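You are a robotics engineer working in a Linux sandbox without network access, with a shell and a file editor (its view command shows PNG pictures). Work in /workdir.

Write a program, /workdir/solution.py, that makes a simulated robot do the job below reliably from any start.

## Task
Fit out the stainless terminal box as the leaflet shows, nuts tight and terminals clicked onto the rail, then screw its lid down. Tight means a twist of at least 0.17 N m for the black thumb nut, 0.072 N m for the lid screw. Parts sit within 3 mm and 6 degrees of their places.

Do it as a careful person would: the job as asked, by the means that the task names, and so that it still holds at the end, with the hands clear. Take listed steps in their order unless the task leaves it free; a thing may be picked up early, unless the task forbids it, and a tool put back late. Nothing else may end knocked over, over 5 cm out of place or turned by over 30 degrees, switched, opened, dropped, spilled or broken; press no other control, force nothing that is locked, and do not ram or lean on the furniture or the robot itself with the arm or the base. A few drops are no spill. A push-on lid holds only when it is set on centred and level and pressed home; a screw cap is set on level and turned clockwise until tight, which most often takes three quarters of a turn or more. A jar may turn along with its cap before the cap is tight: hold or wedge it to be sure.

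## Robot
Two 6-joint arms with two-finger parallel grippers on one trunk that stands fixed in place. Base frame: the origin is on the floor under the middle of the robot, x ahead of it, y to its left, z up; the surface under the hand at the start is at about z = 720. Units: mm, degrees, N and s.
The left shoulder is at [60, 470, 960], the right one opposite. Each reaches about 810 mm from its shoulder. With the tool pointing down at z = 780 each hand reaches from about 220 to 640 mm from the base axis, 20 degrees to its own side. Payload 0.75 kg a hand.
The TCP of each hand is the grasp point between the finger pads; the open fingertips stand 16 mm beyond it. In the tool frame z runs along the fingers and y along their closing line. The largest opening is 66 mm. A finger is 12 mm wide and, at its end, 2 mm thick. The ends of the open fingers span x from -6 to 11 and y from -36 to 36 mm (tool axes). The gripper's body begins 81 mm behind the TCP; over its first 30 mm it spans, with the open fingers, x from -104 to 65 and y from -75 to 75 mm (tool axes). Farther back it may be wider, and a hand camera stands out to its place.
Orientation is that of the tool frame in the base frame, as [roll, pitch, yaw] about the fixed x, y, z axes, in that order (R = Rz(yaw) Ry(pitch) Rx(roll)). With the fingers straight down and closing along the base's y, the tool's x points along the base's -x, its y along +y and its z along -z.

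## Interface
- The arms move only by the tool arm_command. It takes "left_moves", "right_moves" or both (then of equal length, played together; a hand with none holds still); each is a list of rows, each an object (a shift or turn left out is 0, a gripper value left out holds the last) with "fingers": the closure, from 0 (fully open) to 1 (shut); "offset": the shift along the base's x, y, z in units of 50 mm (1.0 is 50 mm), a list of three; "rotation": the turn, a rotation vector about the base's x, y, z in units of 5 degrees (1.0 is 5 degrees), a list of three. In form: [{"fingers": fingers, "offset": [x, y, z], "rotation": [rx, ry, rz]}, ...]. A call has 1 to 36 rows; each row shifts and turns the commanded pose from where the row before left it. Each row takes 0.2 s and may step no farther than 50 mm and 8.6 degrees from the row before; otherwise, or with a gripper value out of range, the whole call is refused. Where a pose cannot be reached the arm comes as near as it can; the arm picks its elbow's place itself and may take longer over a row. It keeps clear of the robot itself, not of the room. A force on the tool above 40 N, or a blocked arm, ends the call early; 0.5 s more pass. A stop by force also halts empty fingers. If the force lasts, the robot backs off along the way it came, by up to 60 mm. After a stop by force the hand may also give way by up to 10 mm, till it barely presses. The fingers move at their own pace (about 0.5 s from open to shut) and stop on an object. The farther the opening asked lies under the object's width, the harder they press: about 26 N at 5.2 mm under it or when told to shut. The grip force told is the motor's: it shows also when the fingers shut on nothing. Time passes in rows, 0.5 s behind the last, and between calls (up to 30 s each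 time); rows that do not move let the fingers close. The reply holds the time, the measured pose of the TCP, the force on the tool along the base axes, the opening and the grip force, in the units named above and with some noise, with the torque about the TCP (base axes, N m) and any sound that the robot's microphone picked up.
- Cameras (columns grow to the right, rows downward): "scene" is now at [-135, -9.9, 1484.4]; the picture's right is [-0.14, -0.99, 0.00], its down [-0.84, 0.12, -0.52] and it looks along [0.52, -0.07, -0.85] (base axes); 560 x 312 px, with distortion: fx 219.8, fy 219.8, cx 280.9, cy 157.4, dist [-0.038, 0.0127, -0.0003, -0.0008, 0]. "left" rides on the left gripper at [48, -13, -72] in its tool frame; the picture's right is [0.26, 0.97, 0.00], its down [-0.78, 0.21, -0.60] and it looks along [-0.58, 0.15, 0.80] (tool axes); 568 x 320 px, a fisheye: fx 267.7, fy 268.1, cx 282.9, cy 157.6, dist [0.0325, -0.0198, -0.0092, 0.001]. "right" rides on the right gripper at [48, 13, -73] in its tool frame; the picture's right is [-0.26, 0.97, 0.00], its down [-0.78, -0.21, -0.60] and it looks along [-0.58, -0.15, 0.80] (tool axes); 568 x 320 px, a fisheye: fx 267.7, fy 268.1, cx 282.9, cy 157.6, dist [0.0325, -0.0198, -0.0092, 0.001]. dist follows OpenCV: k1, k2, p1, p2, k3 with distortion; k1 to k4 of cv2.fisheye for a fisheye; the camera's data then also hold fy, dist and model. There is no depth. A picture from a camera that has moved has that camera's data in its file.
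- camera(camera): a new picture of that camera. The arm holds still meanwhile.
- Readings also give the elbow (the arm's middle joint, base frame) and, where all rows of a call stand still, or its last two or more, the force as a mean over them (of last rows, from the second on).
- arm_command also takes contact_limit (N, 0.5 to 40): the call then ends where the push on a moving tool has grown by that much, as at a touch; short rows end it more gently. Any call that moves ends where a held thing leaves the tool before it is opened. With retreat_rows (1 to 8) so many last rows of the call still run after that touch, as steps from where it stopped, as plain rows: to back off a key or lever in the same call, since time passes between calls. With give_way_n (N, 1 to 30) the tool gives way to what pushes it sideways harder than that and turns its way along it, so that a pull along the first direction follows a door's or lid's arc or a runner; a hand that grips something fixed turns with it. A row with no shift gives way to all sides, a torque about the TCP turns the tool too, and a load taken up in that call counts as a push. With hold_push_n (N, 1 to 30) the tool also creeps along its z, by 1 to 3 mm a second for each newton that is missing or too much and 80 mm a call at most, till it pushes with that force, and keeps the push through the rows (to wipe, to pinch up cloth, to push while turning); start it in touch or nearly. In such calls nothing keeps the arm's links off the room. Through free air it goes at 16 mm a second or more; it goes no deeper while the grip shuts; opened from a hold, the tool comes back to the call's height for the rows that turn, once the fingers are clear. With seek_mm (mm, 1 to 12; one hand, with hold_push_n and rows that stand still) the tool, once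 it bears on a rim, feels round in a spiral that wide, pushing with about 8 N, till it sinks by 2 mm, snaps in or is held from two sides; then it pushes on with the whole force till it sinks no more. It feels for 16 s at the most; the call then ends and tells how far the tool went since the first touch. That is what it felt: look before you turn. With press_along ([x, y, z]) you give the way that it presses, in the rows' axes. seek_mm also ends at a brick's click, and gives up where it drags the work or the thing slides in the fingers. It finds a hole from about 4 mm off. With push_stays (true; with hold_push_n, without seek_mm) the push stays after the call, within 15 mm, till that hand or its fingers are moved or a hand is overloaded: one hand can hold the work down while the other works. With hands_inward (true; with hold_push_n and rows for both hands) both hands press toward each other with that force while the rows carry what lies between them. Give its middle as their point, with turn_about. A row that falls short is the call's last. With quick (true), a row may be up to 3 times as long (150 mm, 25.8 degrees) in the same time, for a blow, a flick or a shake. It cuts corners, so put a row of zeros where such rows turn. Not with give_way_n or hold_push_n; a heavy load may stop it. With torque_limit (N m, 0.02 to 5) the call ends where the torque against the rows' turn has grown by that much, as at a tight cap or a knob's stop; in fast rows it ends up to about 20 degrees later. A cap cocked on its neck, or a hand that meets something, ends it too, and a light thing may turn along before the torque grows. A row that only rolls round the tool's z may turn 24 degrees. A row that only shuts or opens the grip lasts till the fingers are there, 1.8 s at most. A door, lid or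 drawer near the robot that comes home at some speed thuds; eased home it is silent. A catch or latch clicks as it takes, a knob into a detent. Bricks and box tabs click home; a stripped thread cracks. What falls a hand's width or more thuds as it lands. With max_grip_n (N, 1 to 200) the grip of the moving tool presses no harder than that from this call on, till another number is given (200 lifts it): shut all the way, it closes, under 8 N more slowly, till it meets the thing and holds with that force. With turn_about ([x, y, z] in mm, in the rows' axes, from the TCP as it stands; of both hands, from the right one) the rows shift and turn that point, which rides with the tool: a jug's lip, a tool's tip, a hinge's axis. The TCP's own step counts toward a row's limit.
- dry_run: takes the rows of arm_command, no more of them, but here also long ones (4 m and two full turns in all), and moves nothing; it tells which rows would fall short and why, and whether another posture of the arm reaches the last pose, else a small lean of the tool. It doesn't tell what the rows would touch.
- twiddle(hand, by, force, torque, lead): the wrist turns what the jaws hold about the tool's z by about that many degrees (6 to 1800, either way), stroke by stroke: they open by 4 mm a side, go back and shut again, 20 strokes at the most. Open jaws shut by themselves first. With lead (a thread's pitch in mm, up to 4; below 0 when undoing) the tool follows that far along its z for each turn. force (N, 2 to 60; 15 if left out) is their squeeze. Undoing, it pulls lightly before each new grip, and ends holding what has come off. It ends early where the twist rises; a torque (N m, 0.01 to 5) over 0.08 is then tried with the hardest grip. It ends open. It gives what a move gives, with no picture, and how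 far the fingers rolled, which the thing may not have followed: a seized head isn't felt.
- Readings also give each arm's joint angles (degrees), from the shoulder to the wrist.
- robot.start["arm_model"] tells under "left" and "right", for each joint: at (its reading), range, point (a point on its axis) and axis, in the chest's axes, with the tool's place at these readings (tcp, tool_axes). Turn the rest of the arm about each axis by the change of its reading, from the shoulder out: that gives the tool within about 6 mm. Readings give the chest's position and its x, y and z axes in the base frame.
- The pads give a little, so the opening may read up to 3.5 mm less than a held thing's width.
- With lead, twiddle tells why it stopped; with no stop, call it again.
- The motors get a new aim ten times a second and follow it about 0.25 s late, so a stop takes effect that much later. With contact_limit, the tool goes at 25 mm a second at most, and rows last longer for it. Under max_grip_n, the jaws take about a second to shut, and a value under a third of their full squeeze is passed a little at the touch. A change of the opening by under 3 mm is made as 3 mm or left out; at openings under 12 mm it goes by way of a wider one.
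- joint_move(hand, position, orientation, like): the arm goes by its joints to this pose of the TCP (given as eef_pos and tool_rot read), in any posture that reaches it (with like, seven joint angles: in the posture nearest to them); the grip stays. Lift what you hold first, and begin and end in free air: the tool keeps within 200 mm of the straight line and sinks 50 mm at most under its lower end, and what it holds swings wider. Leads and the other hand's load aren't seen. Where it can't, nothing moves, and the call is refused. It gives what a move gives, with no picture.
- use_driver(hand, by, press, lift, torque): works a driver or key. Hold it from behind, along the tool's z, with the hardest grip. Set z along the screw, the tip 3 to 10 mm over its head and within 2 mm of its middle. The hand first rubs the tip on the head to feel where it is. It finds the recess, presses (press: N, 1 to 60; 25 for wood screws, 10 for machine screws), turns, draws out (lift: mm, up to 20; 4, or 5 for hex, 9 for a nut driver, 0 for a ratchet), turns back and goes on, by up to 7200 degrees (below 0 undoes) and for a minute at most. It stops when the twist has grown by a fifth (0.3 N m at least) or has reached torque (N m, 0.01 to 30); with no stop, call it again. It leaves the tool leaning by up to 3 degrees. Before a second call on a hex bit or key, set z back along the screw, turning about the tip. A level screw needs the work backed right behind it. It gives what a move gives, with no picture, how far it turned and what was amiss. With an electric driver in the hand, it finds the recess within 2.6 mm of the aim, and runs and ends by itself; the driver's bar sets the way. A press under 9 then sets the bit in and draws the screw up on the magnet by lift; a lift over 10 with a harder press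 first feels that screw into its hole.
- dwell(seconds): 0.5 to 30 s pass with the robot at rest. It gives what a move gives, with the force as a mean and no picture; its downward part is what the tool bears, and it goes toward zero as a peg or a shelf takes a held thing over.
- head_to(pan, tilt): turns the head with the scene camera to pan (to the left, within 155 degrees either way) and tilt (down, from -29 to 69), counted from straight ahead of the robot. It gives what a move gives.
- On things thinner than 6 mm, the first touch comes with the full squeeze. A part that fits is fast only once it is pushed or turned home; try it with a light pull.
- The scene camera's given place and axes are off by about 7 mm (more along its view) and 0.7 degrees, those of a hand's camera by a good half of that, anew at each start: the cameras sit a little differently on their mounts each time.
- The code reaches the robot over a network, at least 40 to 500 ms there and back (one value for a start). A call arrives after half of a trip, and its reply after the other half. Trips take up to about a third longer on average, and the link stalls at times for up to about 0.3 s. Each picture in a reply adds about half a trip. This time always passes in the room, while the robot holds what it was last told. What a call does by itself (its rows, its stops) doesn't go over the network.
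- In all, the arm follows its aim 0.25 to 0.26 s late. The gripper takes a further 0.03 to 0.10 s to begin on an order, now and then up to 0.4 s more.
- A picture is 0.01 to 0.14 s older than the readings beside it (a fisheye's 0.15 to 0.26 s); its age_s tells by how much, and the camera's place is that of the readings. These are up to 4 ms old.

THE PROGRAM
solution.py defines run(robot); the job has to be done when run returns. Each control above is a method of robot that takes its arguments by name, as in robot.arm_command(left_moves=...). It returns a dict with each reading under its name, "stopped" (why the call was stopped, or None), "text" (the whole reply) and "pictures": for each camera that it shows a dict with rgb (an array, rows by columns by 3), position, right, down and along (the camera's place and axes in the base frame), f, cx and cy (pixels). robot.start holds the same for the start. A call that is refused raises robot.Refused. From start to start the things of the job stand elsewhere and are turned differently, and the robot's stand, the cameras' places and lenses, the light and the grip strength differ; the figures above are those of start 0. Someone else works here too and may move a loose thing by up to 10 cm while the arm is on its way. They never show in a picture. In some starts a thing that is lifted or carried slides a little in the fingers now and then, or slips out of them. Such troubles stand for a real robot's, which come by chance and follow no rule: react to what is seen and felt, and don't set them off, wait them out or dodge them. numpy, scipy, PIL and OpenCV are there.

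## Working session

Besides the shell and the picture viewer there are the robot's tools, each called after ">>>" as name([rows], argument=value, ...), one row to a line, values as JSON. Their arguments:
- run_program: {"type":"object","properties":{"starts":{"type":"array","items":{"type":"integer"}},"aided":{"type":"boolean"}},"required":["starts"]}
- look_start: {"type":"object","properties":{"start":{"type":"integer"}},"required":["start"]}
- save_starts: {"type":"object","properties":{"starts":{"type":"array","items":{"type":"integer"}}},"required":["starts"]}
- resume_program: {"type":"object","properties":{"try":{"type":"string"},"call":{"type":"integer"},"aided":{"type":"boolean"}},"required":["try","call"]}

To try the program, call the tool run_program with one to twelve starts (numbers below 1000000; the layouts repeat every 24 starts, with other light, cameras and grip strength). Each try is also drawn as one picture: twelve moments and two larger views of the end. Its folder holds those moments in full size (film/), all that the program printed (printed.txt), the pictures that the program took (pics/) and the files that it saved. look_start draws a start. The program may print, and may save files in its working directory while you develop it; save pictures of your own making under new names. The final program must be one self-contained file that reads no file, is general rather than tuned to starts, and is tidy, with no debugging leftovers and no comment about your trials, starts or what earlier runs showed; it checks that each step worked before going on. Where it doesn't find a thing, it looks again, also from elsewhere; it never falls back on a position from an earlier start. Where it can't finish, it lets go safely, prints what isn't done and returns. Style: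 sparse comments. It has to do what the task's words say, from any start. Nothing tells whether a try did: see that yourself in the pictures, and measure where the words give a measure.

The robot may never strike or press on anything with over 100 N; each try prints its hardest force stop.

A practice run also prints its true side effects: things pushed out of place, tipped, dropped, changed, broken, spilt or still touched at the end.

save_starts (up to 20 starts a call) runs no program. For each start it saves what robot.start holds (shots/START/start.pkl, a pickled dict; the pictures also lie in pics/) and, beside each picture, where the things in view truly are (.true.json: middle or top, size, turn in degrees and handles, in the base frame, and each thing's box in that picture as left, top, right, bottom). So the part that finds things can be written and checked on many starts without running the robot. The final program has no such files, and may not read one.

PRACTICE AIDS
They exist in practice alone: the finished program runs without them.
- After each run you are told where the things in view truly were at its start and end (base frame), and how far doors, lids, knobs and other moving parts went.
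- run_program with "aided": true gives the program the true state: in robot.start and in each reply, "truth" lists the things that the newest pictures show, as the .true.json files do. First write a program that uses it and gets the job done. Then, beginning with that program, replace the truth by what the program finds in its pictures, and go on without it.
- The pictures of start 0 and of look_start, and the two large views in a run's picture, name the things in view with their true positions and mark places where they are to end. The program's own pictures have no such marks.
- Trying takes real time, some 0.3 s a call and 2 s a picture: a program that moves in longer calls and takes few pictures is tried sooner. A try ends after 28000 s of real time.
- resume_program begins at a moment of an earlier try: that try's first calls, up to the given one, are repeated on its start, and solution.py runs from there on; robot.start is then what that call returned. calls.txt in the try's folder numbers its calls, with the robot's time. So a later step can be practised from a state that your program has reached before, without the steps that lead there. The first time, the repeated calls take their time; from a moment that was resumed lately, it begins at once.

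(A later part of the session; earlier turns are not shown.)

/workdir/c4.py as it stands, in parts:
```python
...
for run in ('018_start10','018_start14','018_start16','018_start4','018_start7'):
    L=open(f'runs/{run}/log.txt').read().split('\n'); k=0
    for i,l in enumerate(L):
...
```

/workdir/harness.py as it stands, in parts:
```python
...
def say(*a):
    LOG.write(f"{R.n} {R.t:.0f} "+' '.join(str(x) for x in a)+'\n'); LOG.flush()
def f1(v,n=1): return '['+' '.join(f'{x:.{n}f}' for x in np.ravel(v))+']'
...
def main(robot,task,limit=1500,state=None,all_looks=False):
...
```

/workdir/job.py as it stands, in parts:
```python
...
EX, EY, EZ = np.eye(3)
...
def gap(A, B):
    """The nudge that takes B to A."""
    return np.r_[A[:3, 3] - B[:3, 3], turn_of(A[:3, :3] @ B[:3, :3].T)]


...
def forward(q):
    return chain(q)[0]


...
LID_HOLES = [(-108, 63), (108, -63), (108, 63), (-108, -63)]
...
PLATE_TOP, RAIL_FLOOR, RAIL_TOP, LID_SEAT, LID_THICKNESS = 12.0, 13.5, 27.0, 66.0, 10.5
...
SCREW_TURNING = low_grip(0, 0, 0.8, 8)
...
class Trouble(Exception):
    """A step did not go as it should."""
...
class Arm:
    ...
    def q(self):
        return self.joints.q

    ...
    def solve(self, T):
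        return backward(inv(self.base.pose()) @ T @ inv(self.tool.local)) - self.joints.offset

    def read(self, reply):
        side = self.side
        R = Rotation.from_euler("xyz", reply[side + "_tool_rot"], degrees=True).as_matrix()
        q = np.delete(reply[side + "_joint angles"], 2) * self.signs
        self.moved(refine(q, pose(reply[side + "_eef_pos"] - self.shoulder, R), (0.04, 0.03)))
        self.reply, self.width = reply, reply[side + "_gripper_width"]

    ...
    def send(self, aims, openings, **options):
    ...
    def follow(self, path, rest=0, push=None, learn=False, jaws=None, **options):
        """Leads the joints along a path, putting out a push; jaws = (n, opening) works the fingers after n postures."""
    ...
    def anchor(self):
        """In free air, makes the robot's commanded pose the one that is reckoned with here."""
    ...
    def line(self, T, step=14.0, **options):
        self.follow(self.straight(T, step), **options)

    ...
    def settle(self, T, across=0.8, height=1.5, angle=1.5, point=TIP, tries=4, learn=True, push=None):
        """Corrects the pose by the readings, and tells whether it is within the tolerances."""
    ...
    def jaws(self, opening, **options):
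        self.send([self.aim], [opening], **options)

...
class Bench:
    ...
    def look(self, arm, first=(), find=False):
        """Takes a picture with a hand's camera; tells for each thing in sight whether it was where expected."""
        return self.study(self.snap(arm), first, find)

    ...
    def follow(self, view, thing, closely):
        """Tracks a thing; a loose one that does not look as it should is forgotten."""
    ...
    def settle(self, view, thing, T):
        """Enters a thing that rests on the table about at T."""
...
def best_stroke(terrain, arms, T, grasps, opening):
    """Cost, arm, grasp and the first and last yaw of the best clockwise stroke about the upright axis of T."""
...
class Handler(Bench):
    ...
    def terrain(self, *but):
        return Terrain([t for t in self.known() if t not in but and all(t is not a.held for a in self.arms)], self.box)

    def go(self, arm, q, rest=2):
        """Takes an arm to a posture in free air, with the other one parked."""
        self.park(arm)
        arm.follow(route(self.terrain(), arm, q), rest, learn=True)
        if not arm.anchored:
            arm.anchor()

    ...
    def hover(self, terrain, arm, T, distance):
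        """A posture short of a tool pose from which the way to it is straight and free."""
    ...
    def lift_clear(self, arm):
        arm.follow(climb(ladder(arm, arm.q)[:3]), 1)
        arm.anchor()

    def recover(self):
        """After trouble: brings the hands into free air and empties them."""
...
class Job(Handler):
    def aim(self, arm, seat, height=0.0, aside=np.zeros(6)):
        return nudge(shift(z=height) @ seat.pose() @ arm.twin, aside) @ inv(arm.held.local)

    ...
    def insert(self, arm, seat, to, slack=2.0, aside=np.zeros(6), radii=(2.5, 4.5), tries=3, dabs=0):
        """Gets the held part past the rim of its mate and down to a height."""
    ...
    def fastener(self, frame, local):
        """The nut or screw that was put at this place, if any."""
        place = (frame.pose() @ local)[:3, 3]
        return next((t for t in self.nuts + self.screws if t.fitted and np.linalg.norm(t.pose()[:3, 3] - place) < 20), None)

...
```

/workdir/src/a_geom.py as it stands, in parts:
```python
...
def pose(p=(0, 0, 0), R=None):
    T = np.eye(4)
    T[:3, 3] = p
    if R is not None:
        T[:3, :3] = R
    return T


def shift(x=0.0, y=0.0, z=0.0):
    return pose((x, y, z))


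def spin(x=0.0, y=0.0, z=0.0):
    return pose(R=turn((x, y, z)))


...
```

```bash
cd /workdir && cat src/e_arm.py | sed -n 1,140p
```

```text
# ---------------------------------------------------------------- one arm

class Trouble(Exception):
    """A step did not go as it should."""


def finger_solids():
    tip = [(-1.2, 0, 15.3), (8.9, 0, 15.3), (8.9, 1, 15.3), (-1.2, 1, 15.3)]
    waist = [(-17.2, 4.3, -30), (17.7, 4.3, -30), (17.7, 22, -30), (-12, 22, -30)]
    root = [(-24.5, 7, -55), (-22, 30, -56), (21, 8, -75), (23, 29, -78), (-22, 9.5, -76), (-22, 30, -76)]
    knuckle = [(17.5 + 9 * np.cos(a), y, -48.7 + 9 * np.sin(a)) for a in np.radians([-60, -20, 20, 60, 100]) for y in (4.5, 30)]
    flank = 0.45 * np.array(tip[2]) + 0.55 * np.array(waist[2])
    return [(np.array(tip + waist + [flank]), [(0, 1), (0, 4), (2, 8)]), (np.array(waist + root + knuckle), [])]


@lru_cache(maxsize=8)
def finger_model(width):
    return Model([Solid((P + (0, width / 2, 0)) * (1, side, 1), edges) for P, edges in finger_solids() for side in SIGNS], step=1)


def camera_pose(picture):
    u, _, v = np.linalg.svd(np.c_[picture["right"], picture["down"], picture["along"]])
    return pose(picture["position"], u @ v)


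class Joints(Frame):
    """The chain of joints; its errors are the offsets of their readings."""

    def __init__(self, belief, base):
        super().__init__(belief, base, doubt=spread(1.5, 0.6, 0.6, 3, 2.5, 3))
        self.q, self.offset = np.zeros(6), np.zeros(6)

    def set(self, q):
        self.q, self.local = q, forward(q + self.offset)

    def correct(self, step):
        self.offset = self.offset + step
        self.set(self.q)

    def freedom(self):
        return joint_jacobian(self.q + self.offset)


class Arm:
    """Drives soft joints with friction: a joint stays put until its aim has left a band round it."""

    SAG = np.array([0, 0.135, 0.14, 0.7, 0.42, 0])
    BAND = np.array([0.2, 0.65, 0.42, 0.15, 0.14, 0.3])
    STIFFNESS = np.array([1.3, 3.6, 3.8, 1.0, 1.75, 0.45])
    JITTER = np.array([0.08, 0.2, 0.3, 0.12, 0.12, 0.2])
    SLACK = spread(0.3, 0.07)

    def __init__(self, robot, belief, world, side):
        self.robot, self.side = robot, side
        start, left = robot.start, side == "left"
        model = start["arm_model"][side]
        chest = np.array(start["chest position"])
        self.shoulder = chest + model["point"][1]
        self.signs = np.array([-1, 1, 1, -1, 1, -1]) if left else np.ones(6)
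        self.home = np.array([35 if left else -35, -25, 105, 0, 85, 0.0])
        picture = start["pictures"][side]
        self.nominal_mount = inv(pose(chest + model["tcp"], np.transpose(model["tool_axes"]))) @ camera_pose(picture)
        self.base = Frame(belief, world, pose(self.shoulder), spread(2.5, 0.35))
        self.joints = Joints(belief, self.base)
        self.tool = Frame(belief, self.joints, doubt=self.SLACK)
        self.camera = Frame(belief, self.tool, self.nominal_mount, spread(2.7, 0.45))
        self.held, self.grasp, self.load, self.holding_width, self.sightings = None, None, 0.0, 0.0, 0
        self.lag = np.c_[np.zeros(6), self.BAND]
        self.lag_doubt = np.array([np.diag([0.15, 0.3 * b]) ** 2 for b in self.BAND])
        self.read(start)
        self.aim = self.q + self.sag(self.q)
        self.opening, self.anchored, self.sounds = 66.0, False, ""

    @property
    def q(self):
        return self.joints.q

    def pose(self):
        return self.tool.pose()

    def poses(self, q):
        return self.base.pose() @ forward(q + self.joints.offset) @ self.tool.local

    def solve(self, T):
        return backward(inv(self.base.pose()) @ T @ inv(self.tool.local)) - self.joints.offset

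    def read(self, reply):
        side = self.side
        R = Rotation.from_euler("xyz", reply[side + "_tool_rot"], degrees=True).as_matrix()
        q = np.delete(reply[side + "_joint angles"], 2) * self.signs
        self.moved(refine(q, pose(reply[side + "_eef_pos"] - self.shoulder, R), (0.04, 0.03)))
        self.reply, self.width = reply, reply[side + "_gripper_width"]

    def moved(self, q):
        """The part of the tool's error that no offset explains changes with the posture."""
        keep = np.exp(-np.abs(q - self.q).max() / 40)
        P, slot = self.tool.belief.P, self.tool.slot
        P[slot] *= keep
        P[:, slot] *= keep
        self.tool.loosen((1 - keep ** 2) * self.SLACK)
        self.tool.local = nudge(np.eye(4), keep * gap(self.tool.local, np.eye(4)))
        self.joints.set(q)

    def picture(self):
        picture = self.robot.camera(camera=self.side)["pictures"][self.side]
        self.moved(refine(self.q, shift(*-self.shoulder) @ camera_pose(picture) @ inv(self.nominal_mount), (0.04, 0.01)))
        return picture

    def torques(self, q, force, point):
        """Joint torques (N m) with which the tool puts out a force at a point of its own frame."""
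        T, axes, points = chain(q)
        return np.cross(axes, apply(T, point) - points) @ force / 1000

    def sag(self, q):
        T, axes, points = chain(q)
        masses = [(1, 0.8, 0.3 * points[1] + 0.7 * points[2]), (2, 0.74, 0.45 * points[2] + 0.55 * points[3]),
                  (4, 0.3, apply(T, (0, 0, -150))), (5, 0.6, apply(T, (-24, 0, -100)))]
        weight = sum(m * np.cross(axes, c - points)[:, 2] * (np.arange(6) <= j) for j, m, c in masses) * 9.81e-3
        return self.SAG * weight + self.lag[:, 0] + self.torques(q, 9.81 * self.load * EZ, TIP) / self.STIFFNESS

    def rows(self, aims, openings):
        rows, last = [], self.aim
        for aim, opening in zip(aims, openings):
            for n in range(1, 60):
                T = forward(np.linspace(last, aim, n + 1))
                steps = np.array([gap(b, a) for a, b in zip(T, T[1:])])
                if (np.linalg.norm(steps.reshape(-1, 2, 3), axis=2) < (49, 8.4)).all():
                    break
            fingers = float(np.clip(1 - opening / 66, 0, 1))
            rows += [{"offset": (d[:3] / 50).tolist(), "rotation": (d[3:] / 5).tolist(), "fingers": fingers} for d in steps]
            last = aim
        return rows

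    def send(self, aims, openings, **options):
        aims = np.array(aims)
        if not np.isfinite(aims).all():
            raise Trouble("a pose is out of reach")
        aims[:, 2] = np.maximum(aims[:, 2], CRANK + 6)
```

```bash
cd /workdir && sed -n 140,260p src/e_arm.py | grep -v '^$' | sed -n '1,11p;34,200p'; sed -n 116,142p src/c_parts.py
```

```text
        aims[:, 2] = np.maximum(aims[:, 2], CRANK + 6)
        rows, self.opening = self.rows(aims, openings), openings[-1]
        for i in range(0, len(rows), 36):
            reply = self.robot.arm_command(**{self.side + "_moves": rows[i:i + 36]}, **options)
            self.read(reply)
            self.sounds += " ".join(line for line in reply["text"].lower().splitlines() if "heard" in line)
            if reply["stopped"] or "now the measured one" in reply["text"]:
                self.aim, self.anchored = self.q, False
                raise Trouble(reply["stopped"] or "the arm fell short")
        self.aim = aims[-1]
    def follow(self, path, rest=0, push=None, learn=False, jaws=None, **options):
                gain = P @ h / (h @ P @ h + self.JITTER[j] ** 2)
                self.lag[j] += gain * np.clip(miss, -0.8, 0.8)
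                self.lag_doubt[j] = P - np.outer(gain, h @ P) + np.diag([0, 0.01 ** 2])
        self.lag[:, 1] = np.clip(self.lag[:, 1], 0.5 * self.BAND, 1.7 * self.BAND)
    def anchor(self):
        """In free air, makes the robot's commanded pose the one that is reckoned with here."""
        aim = self.q + self.sag(self.q)
        T = forward(aim)
        try:
            self.read(self.robot.joint_move(hand=self.side, position=(T[:3, 3] + self.shoulder).tolist(), like=list(self.reply[self.side + "_joint angles"]),
                                            orientation=Rotation.from_matrix(T[:3, :3]).as_euler("xyz", degrees=True).tolist()))
        except self.robot.Refused:
            return
        self.aim, self.anchored = aim, True
    def straight(self, T, step=14.0):
        """Joint path along a straight line, eased at both ends."""
        here = self.pose()
        d = gap(T, here)
        n = int(max(np.linalg.norm(d[:3]) / step, np.linalg.norm(d[3:]) / 6)) + 1
        n += n > 1
        return self.solve(np.array([nudge(here, d * f) for f in (1 - np.cos(np.arange(1, n + 1) * np.pi / n)) / 2]))
    def line(self, T, step=14.0, **options):
        self.follow(self.straight(T, step), **options)
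    def miss(self, T, point, tolerance):
        return gap(T @ pose(point), self.pose() @ pose(point)) / tolerance
    def toward(self, T, point, tolerance):
        """A posture at about T that leaves the coarser joints alone where it can."""
        miss, choices = self.miss(T, point, tolerance), []
        J = lever(self.pose()[:3, :3] @ point) @ both(self.base.pose()[:3, :3]) @ self.joints.freedom() / tolerance[:, None]
        for free in ([3, 4, 5], [0, 3, 4, 5], [1, 3, 4, 5], [0, 1, 3, 4, 5], [0, 2, 3, 4, 5], list(range(6))):
            A, step = J[:, free], np.zeros(6)
            step[free] = np.linalg.solve(A.T @ A + 0.05 * np.eye(len(free)), A.T @ miss)
            choices.append((np.sum((miss - J @ step) ** 2) + np.sum((0.6 * A * self.JITTER[free]) ** 2), step))
        return self.q + min(choices, key=lambda c: c[0])[1]
    def settle(self, T, across=0.8, height=1.5, angle=1.5, point=TIP, tries=4, learn=True, push=None):
        """Corrects the pose by the readings, and tells whether it is within the tolerances."""
        tolerance = np.array([across, across, height, *np.broadcast_to(angle, 3)])
        urge = np.zeros(6)
        for _ in range(tries):
            if np.abs(self.miss(T, point, tolerance)).max() < 1:
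                return True
            start = self.q
            step = self.toward(T, point, tolerance) - start
            urge *= urge * step > 0
            self.follow([start + step + urge], learn=learn, push=push)
            urge += 0.35 * self.BAND * np.sign(step) * (np.abs(step) > 0.06) * ((self.q - start) * step < 0.4 * step ** 2)
        return np.abs(self.miss(T, point, tolerance)).max() < 1
    def jaws(self, opening, **options):
        self.send([self.aim], [opening], **options)
    def snapped(self):
        return "snap" in self.sounds or "click" in self.sounds
TERMINAL = Kind(
    "terminal",
    Model([prism([(-24, 5), (24, 5), (24, 25), (16, 33), (-16, 33), (-24, 25)], -6, 6, "yzx")]
          + [block(-6, 6, a * 24, a * 18.1, 0, 5) for a in SIGNS], step=1.5),
    rests=[(0, 90, 0), (0, 0, 0), (0, 180, 0), (90, 0, 0)], twins=HALF_TURN,
    grips=[grip((0, 0, 14), EY, 48, depths=(0, 2.5)),
           grip((0, 0, 19), EZ, 28, 1, (2.5,), False), grip((0, 0, 19), EX, 12, 1, (3,), False, range(0, 360, 30))])
NUT = Kind(
    "thumb nut", Model([cylinder(0, 0, 12, 16, 28, n=24), cylinder(0, 0, 7, 0, 16)], [decal(circle(0, 0, 3.2), 28)], 1.5),
    rests=[(0, 0, 0), (0, 90, 0), (0, 180, 0)], twins=ANY_TURN,
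    grips=[grip((0, 0, 22), EY, 24, depths=(3,))])
ENTRY = Kind(
    "cable entry",
    Model([block(-19, 19, -9, 0, 0, 23.6), block(-14.5, 14.5, 0, 4, 0, 33.6), block(-19, 19, 4, 13, 0, 33.6),
           cylinder(0, 12, 8, -14, -9, "xzy", n=12)], step=1.5),
    rests=[(0, 0, 0), (-90, 0, 0), (0, 90, 0), (0, 180, 0)],
    grips=[grip((0, -0.5, 14), EY, 27, depths=(2,)),
           grip((0, 6, 16), EX, 38, 1, (2,), False)])
SCREW = Kind(
    "lid screw", Model([cylinder(0, 0, 4, 0, 4, n=12), cylinder(0, 0, 2, -17.5, 0, n=8)], step=1),
    rests=[(0, 83.5, 0)], twins=ANY_TURN, mass=0.002, clarity=0.7,
    grips=[grip((0, 0, 2), EY, 8, depths=(d,), leans=range(0, 360, 5), aside=a) for a, d in ((-2.4, 2.8), (0, 3.3), (2.4, 2.8))])
SWEEPING = TERMINAL.grasps + grip((0, 14, 19), EZ, 28, 0, (2,), False) + grip((0, 17, 15), EX, 12, 0, (2,), False)
NUT_TURNING = low_grip(0, 0, 22, 24) + low_grip(3, 0, 24, 24, 2) + low_grip(-3, 0, 24, 24, 2)
SCREW_TURNING = low_grip(0, 0, 0.8, 8)
```

```bash
cd /workdir && cat src/j_job.py
```

```text
# ---------------------------------------------------------------- fitting the parts

class Seat:
    """Where a part belongs in a frame; it is let go at `release` and first meets its mate `entry` above that."""

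    def __init__(self, frame, local, entry, clear, release=np.eye(4)):
        self.frame, self.local, self.entry, self.clear, self.release = frame, local, entry, clear, release

    def pose(self):
        return self.frame.pose() @ self.local @ self.release


class Job(Handler):
    def aim(self, arm, seat, height=0.0, aside=np.zeros(6)):
        return nudge(shift(z=height) @ seat.pose() @ arm.twin, aside) @ inv(arm.held.local)

    def height(self, thing, seat):
        return thing.pose()[2, 3] - seat.pose()[2, 3]

    def offer(self, choices, seat, spare=11):
        """Brings a part to just above where it meets its mate."""
        kind = choices[0].kind
        move = self.fetch(choices, lambda terrain: endings(terrain, self.arms, kind, seat.pose() @ np.array(kind.twins), spare))
        arm = move.arm
        arm.twin, arm.sounds = kind.twins[move.place], ""
        if arm.held.kind is SCREW:
            self.gauge(arm)
        self.go(arm, arm.solve(self.aim(arm, seat, seat.clear)))
        self.recheck(arm, self.box)
        return arm

    def steer(self, arm, seat, height, aside=np.zeros(6), across=0.7, **options):
        thing = arm.held
        angle = np.clip(40 / thing.model.radius, 0.35, 2.0)
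        return arm.settle(self.aim(arm, seat, height, aside), across, 2.0, (max(angle, 1), max(angle, 1), angle), thing.local[:3, 3], **options)

    def line_up(self, arm, seat, aside=np.zeros(6)):
        arm.line(self.aim(arm, seat, seat.entry + 6, aside), 10, learn=True)
        self.steer(arm, seat, seat.entry + 5, aside, 1.5, tries=2)
        self.recheck(arm, self.box)
        self.steer(arm, seat, seat.entry + 4, aside, learn=False)

    def wiggle(self, arm, seat, radius, press, turns=3, aside=np.zeros(6)):
        """Presses lightly and circles, so that a part on the rim of its hole drops in."""
        thing = arm.held
        height, f = self.height(thing, seat), np.linspace(0, 1, 8 * turns + 1)[1:]
        r, a = radius * np.minimum(1.2 * f, 9 - 9 * f), 2 * np.pi * turns * f
        yaw = np.degrees(r / thing.model.radius) * np.sin(1.6 * a) * (thing.model.radius > 40)
        path = [self.aim(arm, seat, height, d + aside) for d in np.c_[r * np.cos(a), r * np.sin(a), np.zeros((len(f), 3)), yaw]]
        arm.follow(arm.solve(np.array(path)), push=-press * EZ)

    def lower(self, arm, seat, to, step=6, aside=np.zeros(6), pushes=(0, 1.2, 2.5)):
        """Goes down by steps, pushing a little where it sticks, and tells whether the part got so far."""
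        thing, stuck = arm.held, 0
        for _ in range(20):
            before = self.height(thing, seat)
            if before < to + 0.7 or stuck == len(pushes):
                break
            goal = max(to - 1.5, before - step)
            q = arm.toward(self.aim(arm, seat, goal, aside), thing.local[:3, 3], np.array([0.7, 0.7, 1, 1, 1, 0.5]))
            arm.follow(np.linspace(arm.q, q, 3)[1:], push=np.outer((0.5, 1), -pushes[stuck] * EZ))
            stuck = stuck + 1 if before - self.height(thing, seat) < 0.25 * (before - goal) else 0
        return self.height(thing, seat) < to + 0.7

    def work_down(self, arm, seat, to, radii, aside=np.zeros(6), slack=0.7):
        """Lowers the held part, with a wiggle wherever it is held up."""
        for radius in (*radii, None):
            self.lower(arm, seat, to, aside=aside)
            if self.height(arm.held, seat) < to + slack or arm.snapped():
                return True
            if radius:
                self.wiggle(arm, seat, radius, 1.0 if arm.held.kind is SCREW else 2.0, 2 + (radius > 3), aside)
        return False

    def dab(self, arm, seat, count):
        """Sets a thin part down at places round its hole, without dragging it, until it sinks in."""
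        inward = 0.6 * unit((arm.shoulder - seat.pose()[:3, 3]) * (1, 1, 0))
        for n in range(count):
            aside = np.r_[inward[:2] + (n > 0) * self.random.normal(0, 0.7, 2), 0, 0, 0, 0]
            if n:
                self.steer(arm, seat, seat.entry + 3, aside, 0.5, tries=2, learn=False)
            if self.lower(arm, seat, seat.entry - 3.5, aside=aside, pushes=(0,)):
                return True
        return False

    def insert(self, arm, seat, to, slack=2.0, aside=np.zeros(6), radii=(2.5, 4.5), tries=3, dabs=0):
        """Gets the held part past the rim of its mate and down to a height."""
        for _ in range(tries):
            self.line_up(arm, seat, aside)
            entered = self.dab(arm, seat, dabs) or self.work_down(arm, seat, max(to, seat.entry - 3.5), radii, aside)
            if entered and self.work_down(arm, seat, to, (1.5, 3), aside, slack):
                return
        arm.held.failures += 1
        raise Trouble(f"the {arm.held} does not go in")

    def press(self, arm, forces):
        """Presses the held part down ever harder until it snaps in."""
        q = arm.q
        for force in forces:
            arm.follow([q] * 3, 1, push=np.outer((force - 4, force - 2, force), -EZ))
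            if arm.snapped():
                break
        arm.follow([arm.q] * 2, 1, push=np.outer((force / 2, 0.5), -EZ))

    def leave(self, arm, seat, opening, exact=0.7):
        thing = arm.held
        self.let_go(arm, seat.frame, opening)
        thing.local = thing.local @ inv(arm.twin)
        thing.loosen(spread(1, 1, 20, 10, 10, 2))
        thing.pin(seat.local, exact, exact, 1.5, 1, 1, exact)
        thing.fitted = True
        self.back_off(arm, thing)
        return thing

    def check(self, arm, thing, seat):
        """Looks whether the part lies in its seat; if it lies elsewhere, it counts as loose again."""
        thing.loosen(spread(1, 1, 1.5, *[60 / thing.model.radius] * 3))
        taken = []
        while not self.look(arm, [self.box, thing]).get(thing) and len(taken) < 3:
            _, q, _ = self.vantage([arm], apply(thing.pose(), thing.model.corners), 300 + thing.model.radius, taken)
            self.go(arm, q)
            taken.append(q)
            thing.loosen(spread(1.5, 1.5, 2, *[100 / thing.model.radius] * 3))
        off = gap(thing.within(seat.frame), seat.local)
        if np.linalg.norm(off[:3]) > 3.5 or np.linalg.norm(off[3:]) > 6:
            thing.fitted = False
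            raise Trouble(f"the {thing} does not lie in its place")

    def loose(self, things, colour=None):
        return [t for t in things if not t.fitted and colour in (None, t.colour)]

    def fit_plate(self):
        seat = Seat(self.box, shift(z=POST_TOP), 9, 60, shift(z=13) @ spin(x=5))
        arm = self.offer([self.plate], seat, 5)
        self.insert(arm, seat, -3, 7)
        self.check(arm, self.leave(arm, seat, 17), seat)

    def fit_rail(self):
        seat = Seat(self.box, shift(z=PLATE_TOP), STUD_TOP - PLATE_TOP, 45)
        arm = self.offer([self.rail], seat)
        self.insert(arm, seat, 0)
        self.press(arm, (6, 10))
        self.check(arm, self.leave(arm, seat, 43), seat)

    def start_nut(self, stud):
        seat = Seat(self.box, shift(*stud, RAIL_FLOOR), STUD_TOP - RAIL_FLOOR - 6.5, 34, shift(z=6.5))
        arm = self.offer(self.loose(self.nuts), seat, 7)
        self.insert(arm, seat, 0, 3)
        self.leave(arm, seat, 31, 0.3)

    def fit_terminal(self, place):
        seat = Seat(self.box, shift(ROW_PITCH * (place - 4), 0, RAIL_TOP - 5), 5, 43)
        arm = self.offer(self.loose(self.terminals, ROW[place]), seat)
        aside = np.r_[4.5 * self.box.pose()[:3, 0], 0, 0, 0]
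        self.steer(arm, seat, seat.clear - 4, aside, 1.5)
        self.insert(arm, seat, 0.5, 1.8, aside, (2, 3))
        for _ in range(4):
            self.steer(arm, seat, self.height(arm.held, seat), -0.1 * aside, 0.8, tries=2, learn=False, push=-EZ)
            self.recheck(arm, self.box)
            off = gap(arm.held.within(self.box), seat.local @ arm.twin)
            if np.linalg.norm(off[:2]) < 1.8 or arm.snapped():
                break
        if np.linalg.norm(off[:2]) < 2.7 and not arm.snapped():
            self.press(arm, (10, 14, 18, 23))
        if not arm.snapped():
            raise Trouble(f"the {arm.held} does not click onto the rail")
        self.look(arm, [self.box, self.leave(arm, seat, 59)])

    def fit_entry(self, x):
        seat = Seat(self.box, shift(x, -76.25, NOTCH_FLOOR), BOX_TOP - NOTCH_FLOOR, 48)
        arm = self.offer(self.loose(self.entries), seat)
        self.insert(arm, seat, 0)
        self.press(arm, (8, 14))
        self.check(arm, self.leave(arm, seat, 38), seat)

    def fit_lid(self):
        seat = Seat(self.box, shift(z=LID_SEAT), 7.5, 30)
        arm = self.offer([self.lid], seat)
        self.insert(arm, seat, 0)
        self.press(arm, (6, 12))
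        self.check(arm, self.leave(arm, seat, arm.grasp.opening), seat)

    def start_screw(self, hole):
        seat = Seat(self.lid, shift(*hole, LID_THICKNESS), 11.5, 26, shift(z=6))
        arm = self.offer(self.loose(self.screws), seat)
        self.insert(arm, seat, 0, 2.5, radii=(2, 3.5), tries=4, dabs=3)
        if not self.recheck(arm, self.lid):
            raise Trouble(f"the {arm.held} has tipped over")
        self.leave(arm, seat, 15, 0.3)

    def fastener(self, frame, local):
        """The nut or screw that was put at this place, if any."""
        place = (frame.pose() @ local)[:3, 3]
        return next((t for t in self.nuts + self.screws if t.fitted and np.linalg.norm(t.pose()[:3, 3] - place) < 20), None)

    def stroke(self, arm, path, bear, twist):
        """Grips, turns and lets go; tells whether the fingers held something, and whether it resisted with the twist."""
        opening, tight = arm.opening, False
        try:
            if twist:
                arm.follow(path[[0] * bear + [0]], 1, push=-1.5 * EZ, jaws=(bear, 0))
                arm.follow(path[1:], push=-1.5 * EZ, torque_limit=twist)
            else:
                arm.follow(np.r_[path[[0] * bear], path[1:]], push=-1.5 * EZ, jaws=(bear, 0))
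        except Trouble as trouble:
            if not twist or "torque" not in str(trouble):
                raise
            tight = True
        gripped = arm.width > 0.8 * (opening - 7)
        if tight:
            arm.jaws(opening)
            arm.anchor()
        back = np.r_[[arm.q], path[np.abs(path - arm.q).sum(1).argmin()::-1]]
        arm.follow(back, 1, push=0.7 * EZ * (bear > 0), learn=not bear, jaws=(1, opening))
        return gripped, tight and gripped

    def screw_down(self, frame, local, grasps, turns, twist, bear):
        """Turns a nut or screw clockwise, stroke by stroke, until it resists with this much twist."""
        thing = self.fastener(frame, local)
        terrain, opening = self.terrain(thing), grasps[0].width + 7
        cost, arm, grasp, first, last = best_stroke(terrain, self.arms, frame.pose() @ local, grasps, opening)
        if not np.isfinite(cost):
            raise Trouble(f"no room to turn the {thing}")
        span = first - last

        def tools():
            return np.array([frame.pose() @ local @ spin(z=a) @ grasp.tool for a in np.linspace(first, last, int(span / 7.6) + 2)])

        arm.opening = opening
        self.go(arm, self.hover(terrain, arm, tools()[0], 30))
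        self.look(arm, [self.box, frame])
        arm.line(shift(z=5) @ tools()[0], learn=True)
        stops = misses = 0
        while stops < len(twist) and misses < 4 and thing.turned * (1 - 6 / span) < 360 * (turns + 3):
            arm.settle(shift(z=bear / 2) @ tools()[0], 1.6, 1.5, 2.5, tries=3, learn=not bear)
            gripped, tight = self.stroke(arm, arm.solve(tools()), bear, twist[stops] * (thing.turned + span > 360 * turns))
            thing.turned, stops, misses = thing.turned + span * gripped, stops + tight, misses + (not gripped)
            if not gripped:
                self.look(arm, [self.box, frame])
        self.back_off(arm, thing, 35)
        if misses == 4 and not thing.turned:
            thing.forget()
        if misses == 4:
            raise Trouble(f"the fingers do not get hold of the {thing}")
        if not stops:
            print(f"A {thing} is turned in as far as the fingers can, but its twist was not felt.")

    def tighten_nut(self, stud):
        if not self.fastener(self.box, shift(*stud, RAIL_FLOOR)):
            self.start_nut(stud)
        self.screw_down(self.box, shift(*stud, RAIL_FLOOR), NUT_TURNING, 5.8, (0.15, 0.2, 0.3, 0.4), 0)

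    def tighten_screw(self, hole):
        if not self.fastener(self.lid, shift(*hole, LID_THICKNESS)):
            self.start_screw(hole)
        self.screw_down(self.lid, shift(*hole, LID_THICKNESS), SCREW_TURNING, 3.3, (0.05, 0.08, 0.12, 0.16), 3)

    def free_screws(self):
        """Sweeps out the screws that will be beyond the fingers, while a terminal is left to do it with."""
        closed = copy(self.lid)
        closed.parent, closed.local = self.box, shift(z=LID_SEAT)
        for _ in range(8):
            self.locate(self.screws, len(LID_HOLES))
            for screw in [t for t in self.screws if t.parent]:
                later = Terrain([closed] + [t for t in self.fixtures + self.screws if t.parent and t is not screw], self.box)
                if graspable(later, self.arms, SCREW, screw.pose()) > 50 and plan_skew(later, self.arms, screw, self.random).cost > 24:
                    self.sweep(screw, later)
                    break
            else:
                return

    def survey(self):
        self.begin()
        self.search(lambda: all(t.parent for t in self.parts), 380)

    def steps(self):
        yield "finding the parts", self.survey
        yield "the mounting plate", self.fit_plate
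        yield "the rail", self.fit_rail
        for n, stud in enumerate(STUDS, 1):
            yield f"thumb nut {n}", partial(self.tighten_nut, stud)
        for n, colour in enumerate(ROW):
            if n == len(ROW) - 1:
                yield "freeing the lid screws", partial(self.attempt, self.free_screws, 2)
            yield f"terminal {n + 1} ({colour})", partial(self.fit_terminal, n)
        for n, x in enumerate(NOTCHES, 1):
            yield f"cable entry {n}", partial(self.fit_entry, x)
        yield "the lid", self.fit_lid
        for n, hole in enumerate(LID_HOLES, 1):
            yield f"lid screw {n}", partial(self.start_screw, hole)
        for n, hole in enumerate(LID_HOLES, 1):
            yield f"tightening lid screw {n}", partial(self.tighten_screw, hole)

    def attempt(self, step, tries=8):
        """Does a step, beginning anew after each trouble; tells whether it got done."""
        for _ in range(tries):
            try:
                if self.box.parent:
                    self.recover()
                step()
                return True
            except (Trouble, self.robot.Refused, ValueError) as trouble:
                print(trouble)
        return False

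    def work(self):
        steps = list(self.steps())
        while steps and self.attempt(steps[0][1]):
            steps.pop(0)
        if self.box.parent and not self.attempt(self.park, 3):
            for arm in self.arms:
                arm.jaws(66)
        print("Not done: " + ", ".join(name for name, _ in steps) if steps else "The box is fitted out and closed.")


def run(robot):
    Job(robot).work()
```

```bash
cd /workdir && for d in runs/017_start*; do grep -H "stroke lim" $d/log.txt | grep -E "lim 0.(20|30|40)" | sed 's#runs/017_##; s#/log.txt##' | cut -c1-130 | head -14; done | head -60
```

```text
(no output)
```

```bash
cd /workdir && ls -d runs/017* | head -20; grep -c "stroke" runs/01[5-8]_start*/log.txt | grep -v ":0"; grep -h "stroke" runs/017_start*/log.txt | tail -5 | cut -c1-160
```

```text
runs/017_start11
runs/017_start16
runs/017_start17
runs/017_start18
runs/017_start2
runs/017_start3
runs/017_start4
runs/017_start5
runs/017_start6
runs/017_start8
runs/017_start9
runs/018_start10/log.txt:14
runs/018_start13/log.txt:38
runs/018_start14/log.txt:23
runs/018_start16/log.txt:17
runs/018_start21/log.txt:106
runs/018_start22/log.txt:51
runs/018_start7/log.txt:4
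```

```bash
cd /workdir && grep -H "stroke" runs/018_start*/log.txt | grep -E "lim 0.(15|20|30|40)" | sed 's#runs/018_##; s#/log.txt##' | cut -c1-130 | head -30;  grep -H -iE "twist|torque|tight" runs/017_start*/log.txt | sed 's#runs/017_##; s#/log.txt##' | cut -c1-170 | head -30
```

```text
start13:189 596    stroke lim 0.15 (True, False) tw -0.049 Mz 0.050 lag6 0.85 w 21.4 at 13/13 low 35.5 back 35.7
start13:192 607    stroke lim 0.15 (True, False) tw -0.090 Mz 0.090 lag6 0.79 w 21.6 at 13/13 low 35.4 back 35.4
start13:198 618    stroke lim 0.15 (True, True) tw 0.280 Mz -0.280 lag6 60.51 w 21.4 at 5/13 low 35.2 back 36.1
start13:206 630    stroke lim 0.20 (True, True) tw 0.040 Mz -0.040 lag6 89.00 w 21.8 at 1/13 low 36.0 back 34.8
start13:212 639    stroke lim 0.30 (True, True) tw 0.370 Mz -0.370 lag6 85.65 w 21.6 at 1/13 low 35.0 back 34.1
start13:215 650    stroke lim 0.40 (True, False) tw -0.395 Mz 0.400 lag6 0.82 w 21.0 at 13/13 low 34.5 back 34.2
start13:219 663    stroke lim 0.40 (True, False) tw -0.317 Mz 0.320 lag6 0.82 w 21.2 at 13/13 low 34.1 back 33.3
start13:223 675    stroke lim 0.40 (True, False) tw -0.150 Mz 0.150 lag6 0.40 w 22.5 at 13/13 low 34.0 back 33.7
start13:227 687    stroke lim 0.40 (True, False) tw -0.140 Mz 0.140 lag6 0.66 w 22.5 at 13/13 low 34.7 back 35.1
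start13:230 699    stroke lim 0.40 (True, False) tw -0.170 Mz 0.170 lag6 0.91 w 22.5 at 13/13 low 34.7 back 36.2
start13:235 713    stroke lim 0.40 (False, False) tw 0.184 Mz -0.190 lag6 8.03 w 13.0 at 12/13 low 34.9 back 36.1
start13:239 727    stroke lim 0.40 (False, False) tw -0.238 Mz 0.240 lag6 1.03 w 11.1 at 13/13 low 34.7 back 35.7
start13:243 740    stroke lim 0.40 (True, False) tw -0.150 Mz 0.150 lag6 0.85 w 22.7 at 13/13 low 35.2 back 34.9
start13:257 773    stroke lim 0.15 (True, True) tw 0.330 Mz -0.330 lag6 78.30 w 21.4 at 2/13 low 34.6 back 31.9
start13:264 784    stroke lim 0.20 (True, True) tw 0.340 Mz -0.340 lag6 78.09 w 21.6 at 2/13 low 33.8 back 35.0
start13:269 793    stroke lim 0.30 (True, True) tw 0.141 Mz -0.140 lag6 76.78 w 21.6 at 3/13 low 34.7 back 34.5
start13:272 804    stroke lim 0.40 (True, False) tw -0.150 Mz 0.150 lag6 0.50 w 22.7 at 13/13 low 34.0 back 34.6
start21:288 696    stroke lim 0.15 (True, False) tw -0.102 Mz 0.100 lag6 0.68 w 22.9 at 5/5 low 41.3 back 35.3
start21:292 703    stroke lim 0.15 (True, False) tw -0.107 Mz 0.120 lag6 0.47 w 22.9 at 5/5 low 36.1 back 35.5
start21:295 710    stroke lim 0.15 (True, False) tw -0.077 Mz 0.090 lag6 0.70 w 21.8 at 5/5 low 37.7 back 36.1
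start21:301 719    stroke lim 0.15 (True, False) tw -0.118 Mz 0.110 lag6 0.63 w 21.8 at 5/5 low 41.2 back 33.9
start21:305 726    stroke lim 0.15 (True, False) tw -0.114 Mz 0.120 lag6 0.71 w 22.3 at 5/5 low 36.6 back 34.9
start21:309 733    stroke lim 0.15 (True, False) tw -0.052 Mz 0.080 lag6 0.64 w 22.9 at 5/5 low 34.8 back 34.1
start21:312 739    stroke lim 0.15 (True, False) tw -0.085 Mz 0.100 lag6 0.34 w 22.9 at 5/5 low 34.7 back 35.0
start21:315 745    stroke lim 0.15 (True, False) tw -0.054 Mz 0.040 lag6 0.90 w 21.8 at 5/5 low 47.2 back 34.9
start21:318 752    stroke lim 0.15 (True, False) tw -0.074 Mz 0.100 lag6 0.79 w 21.8 at 5/5 low 41.0 back 35.0
start21:321 759    stroke lim 0.15 (True, False) tw -0.048 Mz 0.080 lag6 0.63 w 22.3 at 5/5 low 35.9 back 35.4
start21:324 766    stroke lim 0.15 (True, False) tw -0.071 Mz 0.090 lag6 0.35 w 22.9 at 5/5 low 35.7 back 35.7
start21:327 772    stroke lim 0.15 (True, False) tw -0.104 Mz 0.150 lag6 0.75 w 22.9 at 5/5 low 35.9 back 34.1
start21:330 778    stroke lim 0.15 (True, False) tw -0.040 Mz 0.090 lag6 0.44 w 21.6 at 5/5 low 35.3 back 35.6
start16:92 248 STEP tighten_screw (-108, 63)
start16:96 262    twist 0.060 lag6 0.49 w 7.8 g 32.6 tip [479.0 210.2 797.4]
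start16:99 275    twist 0.080 lag6 0.08 w 7.8 g 32.8 tip [477.8 209.8 797.7]
start16:101 288    twist 0.060 lag6 0.42 w 7.8 g 33.3 tip [477.7 209.9 797.6]
start16:103 300    twist 0.090 lag6 0.59 w 7.8 g 33.2 tip [479.1 209.3 797.8]
start16:105 313    twist 0.080 lag6 0.13 w 7.8 g 33.1 tip [478.9 209.5 797.5]
start16:107 325    twist 0.070 lag6 0.58 w 7.8 g 33.2 tip [478.9 209.4 797.6]
start16:109 338    twist 0.070 lag6 0.68 w 7.8 g 33.0 tip [479.5 209.4 797.5]
start16:111 350    twist 0.130 lag6 0.72 w 7.8 g 33.2 tip [479.4 210.0 797.6]
start16:113 362    twist 0.069 lag6 0.43 w 7.8 g 33.4 tip [476.9 209.6 797.7]
start16:115 375    twist 0.130 lag6 1.06 w 7.8 g 32.4 tip [476.6 209.6 797.6]
start16:117 387    twist 0.100 lag6 1.20 w 7.8 g 33.3 tip [477.1 209.8 797.6]
start16:119 399    twist 0.050 lag6 0.84 w 7.8 g 33.3 tip [477.3 209.5 797.6]
start16:124 414    twist 0.110 lag6 0.99 w 7.8 g 32.6 tip [479.0 210.4 797.7]
start16:126 427    twist 0.080 lag6 0.35 w 7.8 g 32.5 tip [478.4 210.3 797.5]
start16:128 439    twist 0.140 lag6 1.01 w 7.8 g 33.0 tip [477.7 210.5 797.6]
start16:130 451    twist 0.160 lag6 0.51 w 7.8 g 33.1 tip [477.7 210.7 797.6]
start16:132 464    twist 0.099 lag6 0.60 w 7.8 g 33.0 tip [479.2 211.2 797.9]
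start16:136 478    twist 0.091 lag6 0.66 w 7.8 g 33.2 tip [478.1 210.5 797.7]
start16:140 492    twist 0.129 lag6 0.65 w 7.8 g 33.1 tip [477.7 210.3 797.6]
start16:142 504    twist 0.110 lag6 0.50 w 7.8 g 33.3 tip [476.2 210.3 797.6]
start16:144 516    twist 0.069 lag6 0.43 w 7.8 g 32.5 tip [478.6 210.6 797.7]
start16:149 532    twist 0.138 lag6 0.74 w 7.8 g 33.2 tip [479.3 210.2 798.4]
start16:151 540 TROUBLE in tighten_screw : the lid screw does not get tight
start16:151 540 STEP tighten_screw (-108, 63)
start16:155 550    twist 0.129 lag6 0.67 w 7.8 g 33.1 tip [479.2 210.4 797.4]
start16:157 563    twist 0.149 lag6 0.91 w 7.8 g 33.4 tip [477.4 210.4 797.6]
start16:159 575    twist 0.160 lag6 0.75 w 7.8 g 32.9 tip [478.5 210.5 797.7]
start16:161 588    twist 0.210 lag6 0.51 w 7.8 g 33.5 tip [477.7 210.5 797.7]
start16:165 601    twist 0.160 lag6 0.34 w 7.8 g 33.3 tip [478.2 210.2 797.5]
```

```bash
cd /workdir && ls runs/019_start28/state* runs/019_start36/state* runs/019_start38/state*; grep -E "STATE|TESTS OVER|STROKE" runs/019_start28/log.txt runs/019_start36/log.txt runs/019_start38/log.txt| cut -c1-120; grep -n -A8 "^def low_grip" src/*.py | cut -c1-200; grep -n "^TIP" src/*.py
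cat > exp7.py <<'E'
from harness import *
import harness
def task(b,n):
    b.recover()
    hole=LID_HOLES[0]
    frame,local=b.lid,shift(*hole,LID_THICKNESS); thing=b.fastener(frame,local); terrain=b.terrain(thing)
    cost,arm,grasp,first,last=job.best_stroke(terrain,b.arms,frame.pose()@local,SCREW_TURNING,15); full=first-last
    S=arm.side
    def tools(span=full,step=7.6): span=min(span,full); return np.array([frame.pose()@local@spin(z=a)@grasp.tool for a in np.linspace(first,first-span,int(span/step)+2)])
    arm.opening=15; b.go(arm,b.hover(terrain,arm,tools()[0],30)); b.look(arm,[b.box,frame]); arm.line(shift(z=5)@tools()[0],learn=True)
    def ready(k=0): arm.settle(shift(z=1.5)@tools()[k],1.3,1.5,2.5,tries=3,learn=False)
    def stroke(tag,span,step,lim=0,shut=0,reads=0,press=0.7):
        ready(); path=arm.solve(tools(span,step)); hit=''; Ms=[]
        try:
            arm.follow(path[[0]*4],1,push=-press*EZ,jaws=(3,shut)); M0=arm.reply[S+'_torque'][2]
            if step>8.4:
                aims=[q+arm.aim-path[0] for q in path]; T=forward(np.array(aims)); rows=[{'offset':(d[:3]/50).tolist(),'rotation':(d[3:]/5).tolist()} for d in (gap(v,u) for u,v in zip(T,T[1:]))]
                r=b.robot.arm_command(**{S+'_moves':rows},quick=True,**({'torque_limit':lim} if lim else {})); arm.read(r); arm.aim=aims[-1]
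                if r['stopped']: arm.aim=arm.q; raise Trouble(r['stopped'])
            else: arm.follow(path[1:],push=-press*EZ,**({'torque_limit':lim} if lim else {}))
            Ms=[arm.reply[S+'_torque'][2]]; q6=[arm.q[5]]
            for _ in range(reads): arm.send([arm.aim],[arm.opening]); Ms.append(arm.reply[S+'_torque'][2]); q6.append(arm.q[5])
            hit='lag '+f1(arm.aim[5]-np.array(q6),2)
        except Trouble as e: hit='TORQUE' if 'torque' in str(e) else 'TORQUE? '+str(e)[:70]
        w=arm.width; at=np.abs(path-arm.q).sum(1).argmin()
        if 'TORQUE' in hit: arm.jaws(15); arm.anchor()
        back=arm.solve(tools(span)); arm.follow(np.r_[[arm.q],back[np.abs(back-arm.q).sum(1).argmin()::-1]],1,push=0.7*EZ,jaws=(1,15))
        say(f'PROBE {tag} step {step} lim {lim} {hit} turned {at*min(span,full)/(len(path)-1):.0f} w {w} M0 {M0} M {Ms}'); return hit
    for sign in (1,-1):
        for shut in (15,0):
            ready(); arm.follow(arm.solve(tools())[[0]*4],1,push=-0.7*EZ,jaws=(3,shut)); q=arm.q; T=arm.pose(); u=sign*T[:3,0]; out=[]
            try:
                for F in (range(0,60,3) if shut==0 else (0,2,4,6)):
                    arm.follow([q],3,push=F*u-0.7*EZ); f=np.array(arm.reply[S+'_ft_force']); out.append(f'{F}:{-f@u:.1f}/{(arm.pose()-T)[:3,3]@u:.1f}/{arm.width}')
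                    if arm.width<4 or abs(f@u)>30: break
            except Trouble as e: out.append('stopped '+str(e)[:50])
            say('LATERAL',sign,shut,f1(u,2),' '.join(out))
            if not arm.anchored: arm.jaws(15); arm.anchor()
            arm.follow([arm.q],1,push=2*EZ,jaws=(0,15)); arm.line(shift(z=10)@arm.pose()); arm.line(shift(z=8)@tools()[0]); 
    for i in range(5):
        for shut in (0,15): stroke(f'decay {shut}',60,7.6,0,shut,3)
    for step in (7.6,3,16):
        for shut in (0,15):
            for lim in ((0.04,0.06,0.08,0.1,0.12) if shut==0 else (0.02,0.04)):
                stroke(f'ladder {shut}',60 if step<10 else 96,step,lim,shut)
    arm.jaws(15); b.lift_clear(arm); say('ALL DONE')
E
```

```text
runs/019_start28/state_130.pkl
runs/019_start28/state_418.pkl
runs/019_start28/state_46.pkl
runs/019_start28/state_471.pkl
runs/019_start28/state_498.pkl
runs/019_start28/state_79.pkl
runs/019_start36/state_156.pkl
runs/019_start36/state_407.pkl
runs/019_start36/state_464.pkl
runs/019_start36/state_47.pkl
runs/019_start36/state_519.pkl
runs/019_start36/state_77.pkl
runs/019_start38/state_130.pkl
runs/019_start38/state_355.pkl
runs/019_start38/state_447.pkl
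runs/019_start38/state_496.pkl
runs/019_start38/state_50.pkl
runs/019_start38/state_75.pkl
runs/019_start28/log.txt:46 185 STATE 46 surveyed
runs/019_start28/log.txt:79 253 STATE 79 
runs/019_start28/log.txt:130 364 STATE 130 
runs/019_start28/log.txt:130 364  STROKE left cost 0.8 span 180 gcost 0.0 lean 0
runs/019_start28/log.txt:270 735 TESTS OVER
runs/019_start28/log.txt:418 986 STATE 418 
runs/019_start28/log.txt:471 1100 STATE 471 
runs/019_start28/log.txt:498 1158 STATE 498 at the end
runs/019_start36/log.txt:47 148 STATE 47 surveyed
runs/019_start36/log.txt:77 208 STATE 77 
runs/019_start36/log.txt:156 338 STATE 156 
runs/019_start36/log.txt:156 338  STROKE left cost 0.8 span 180 gcost 0.0 lean 0
runs/019_start36/log.txt:294 630 TESTS OVER
runs/019_start36/log.txt:407 787 STATE 407 
runs/019_start36/log.txt:464 872 STATE 464 
runs/019_start36/log.txt:519 964 STATE 519 
runs/019_start38/log.txt:50 186 STATE 50 surveyed
runs/019_start38/log.txt:75 232 STATE 75 
runs/019_start38/log.txt:130 341 STATE 130 
runs/019_start38/log.txt:130 341  STROKE left cost 1.0 span 180 gcost 0.0 lean -5
runs/019_start38/log.txt:286 731 TESTS OVER
runs/019_start38/log.txt:355 864 STATE 355 
runs/019_start38/log.txt:447 1024 STATE 447 
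runs/019_start38/log.txt:496 1115 STATE 496 
src/c_parts.py:28:def low_grip(x, y, floor, width, cost=0.0):
src/c_parts.py-29-    """Grasps from above, across y, whose lower corner comes down to a level at (x, y)."""
src/c_parts.py-30-    grasps = grip((x, y, 0), EY, width, cost, leans=range(-55, 60, 5))
src/c_parts.py-31-    for g in grasps:
src/c_parts.py-32-        slope = g.tool[2, 0]
src/c_parts.py-33-        g.tool[:] = g.tool @ shift(x=np.sign(slope) * np.interp(abs(slope), (0.2, 0.5, 0.7), (0, 3.8, 5.5)))
src/c_parts.py-34-        g.tool[2, 3] += floor + 5 * abs(slope) - apply(g.tool, TIP)[2]
src/c_parts.py-35-    return grasps
src/c_parts.py-36-
src/c_parts.py:57:TIP = np.array([3.85, 0.0, 15.3])
```

```bash
cd /workdir && python - <<'E'
s=open('exp7.py').read()
s=s.replace("    b.recover()\n","    for a in b.arms: a.read(b.robot.start); a.aim=a.q; a.anchor()\n",1)
open('exp7.py','w').write(s)
E
cat > solution.py <<'E'
import sys
sys.path.insert(0,'/workdir')
import harness, exp7
def run(robot):
    harness.main(robot, exp7.task, limit=1200, state='019_start28/state_130.pkl')
E
cat runs/019_start27/solution.py; sed -n 268,272p runs/019_start28/calls.txt | cut -c1-150
```

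```text
import sys
sys.path.insert(0,'/workdir')
import harness, exp6
def run(robot):
    harness.main(robot, exp6.task, limit=1900)
268 734.2 s arm_command
269 735.3 s joint_move
270 735.7 s camera
271 742.6 s arm_command
272 748.0 s arm_command
```

>>> resume_program(try="019_start28", call=270)

```text
start 28: the program ran to its end; ended at 1106 s after 200 calls; force stops 0; side effects: none; picture: runs/020_start28/film.png
truly, at the start (base frame, mm): mounting plate middle [286.0, 254.0, 730.0], turned -101.0 degrees; terminal rail middle [284.0, 43.0, 737.0], turned 116.0 degrees; cable entry middle [395.0, -266.0, 737.0], turned -155.0 degrees; cable entry middle [503.0, -260.0, 737.0], turned 33.0 degrees; stainless lid middle [552.0, 427.0, 738.0], turned 168.0 degrees; black thumb nut middle [241.0, -102.0, 734.0], turned 12.0 degrees; black thumb nut middle [412.0, 232.0, 734.0], turned 113.0 degrees; green terminal middle [504.0, -435.0, 726.0], turned 141.0 degrees; grey terminal middle [254.0, -351.0, 726.0], turned 22.0 degrees; grey terminal middle [242.0, -192.0, 726.0], turned 146.0 degrees; grey terminal middle [630.0, -246.0, 726.0], turned 39.0 degrees; blue terminal middle [414.0, -183.0, 726.0], turned 47.0 degrees; blue terminal middle [691.0, -348.0, 726.0], turned -98.0 degrees; fuse terminal middle [319.0, -157.0, 726.0], turned 74.0 degrees; green terminal middle [411.0, -469.0, 726.0], turned -11.0 degrees; end stop middle [311.0, -95.0, 726.0], turned -114.0 degrees
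truly, at the end (base frame, mm): mounting plate middle [286.0, 254.0, 730.0], turned -101.0 degrees; terminal rail middle [284.0, 43.0, 737.0], turned 116.0 degrees; cable entry middle [395.0, -266.0, 737.0], turned -155.0 degrees; cable entry middle [503.0, -260.0, 737.0], turned 33.0 degrees; stainless lid middle [466.0, 50.0, 804.0], turned -90.0 degrees; black thumb nut middle [241.0, -102.0, 734.0], turned 12.0 degrees; black thumb nut middle [412.0, 232.0, 734.0], turned 113.0 degrees; green terminal middle [504.0, -435.0, 726.0], turned 141.0 degrees; grey terminal middle [254.0, -351.0, 726.0], turned 22.0 degrees; grey terminal middle [242.0, -192.0, 726.0], turned 146.0 degrees; grey terminal middle [630.0, -246.0, 726.0], turned 39.0 degrees; blue terminal middle [414.0, -183.0, 726.0], turned 47.0 degrees; blue terminal middle [691.0, -348.0, 726.0], turned -98.0 degrees; fuse terminal middle [319.0, -157.0, 726.0], turned 74.0 degrees; green terminal middle [411.0, -469.0, 726.0], turned -11.0 degrees; end stop middle [311.0, -95.0, 726.0], turned -114.0 degrees
ENDED: SystemExit('time limit')
calls 330 pics 1 robot 1106s real 1200s cpu 7s
```

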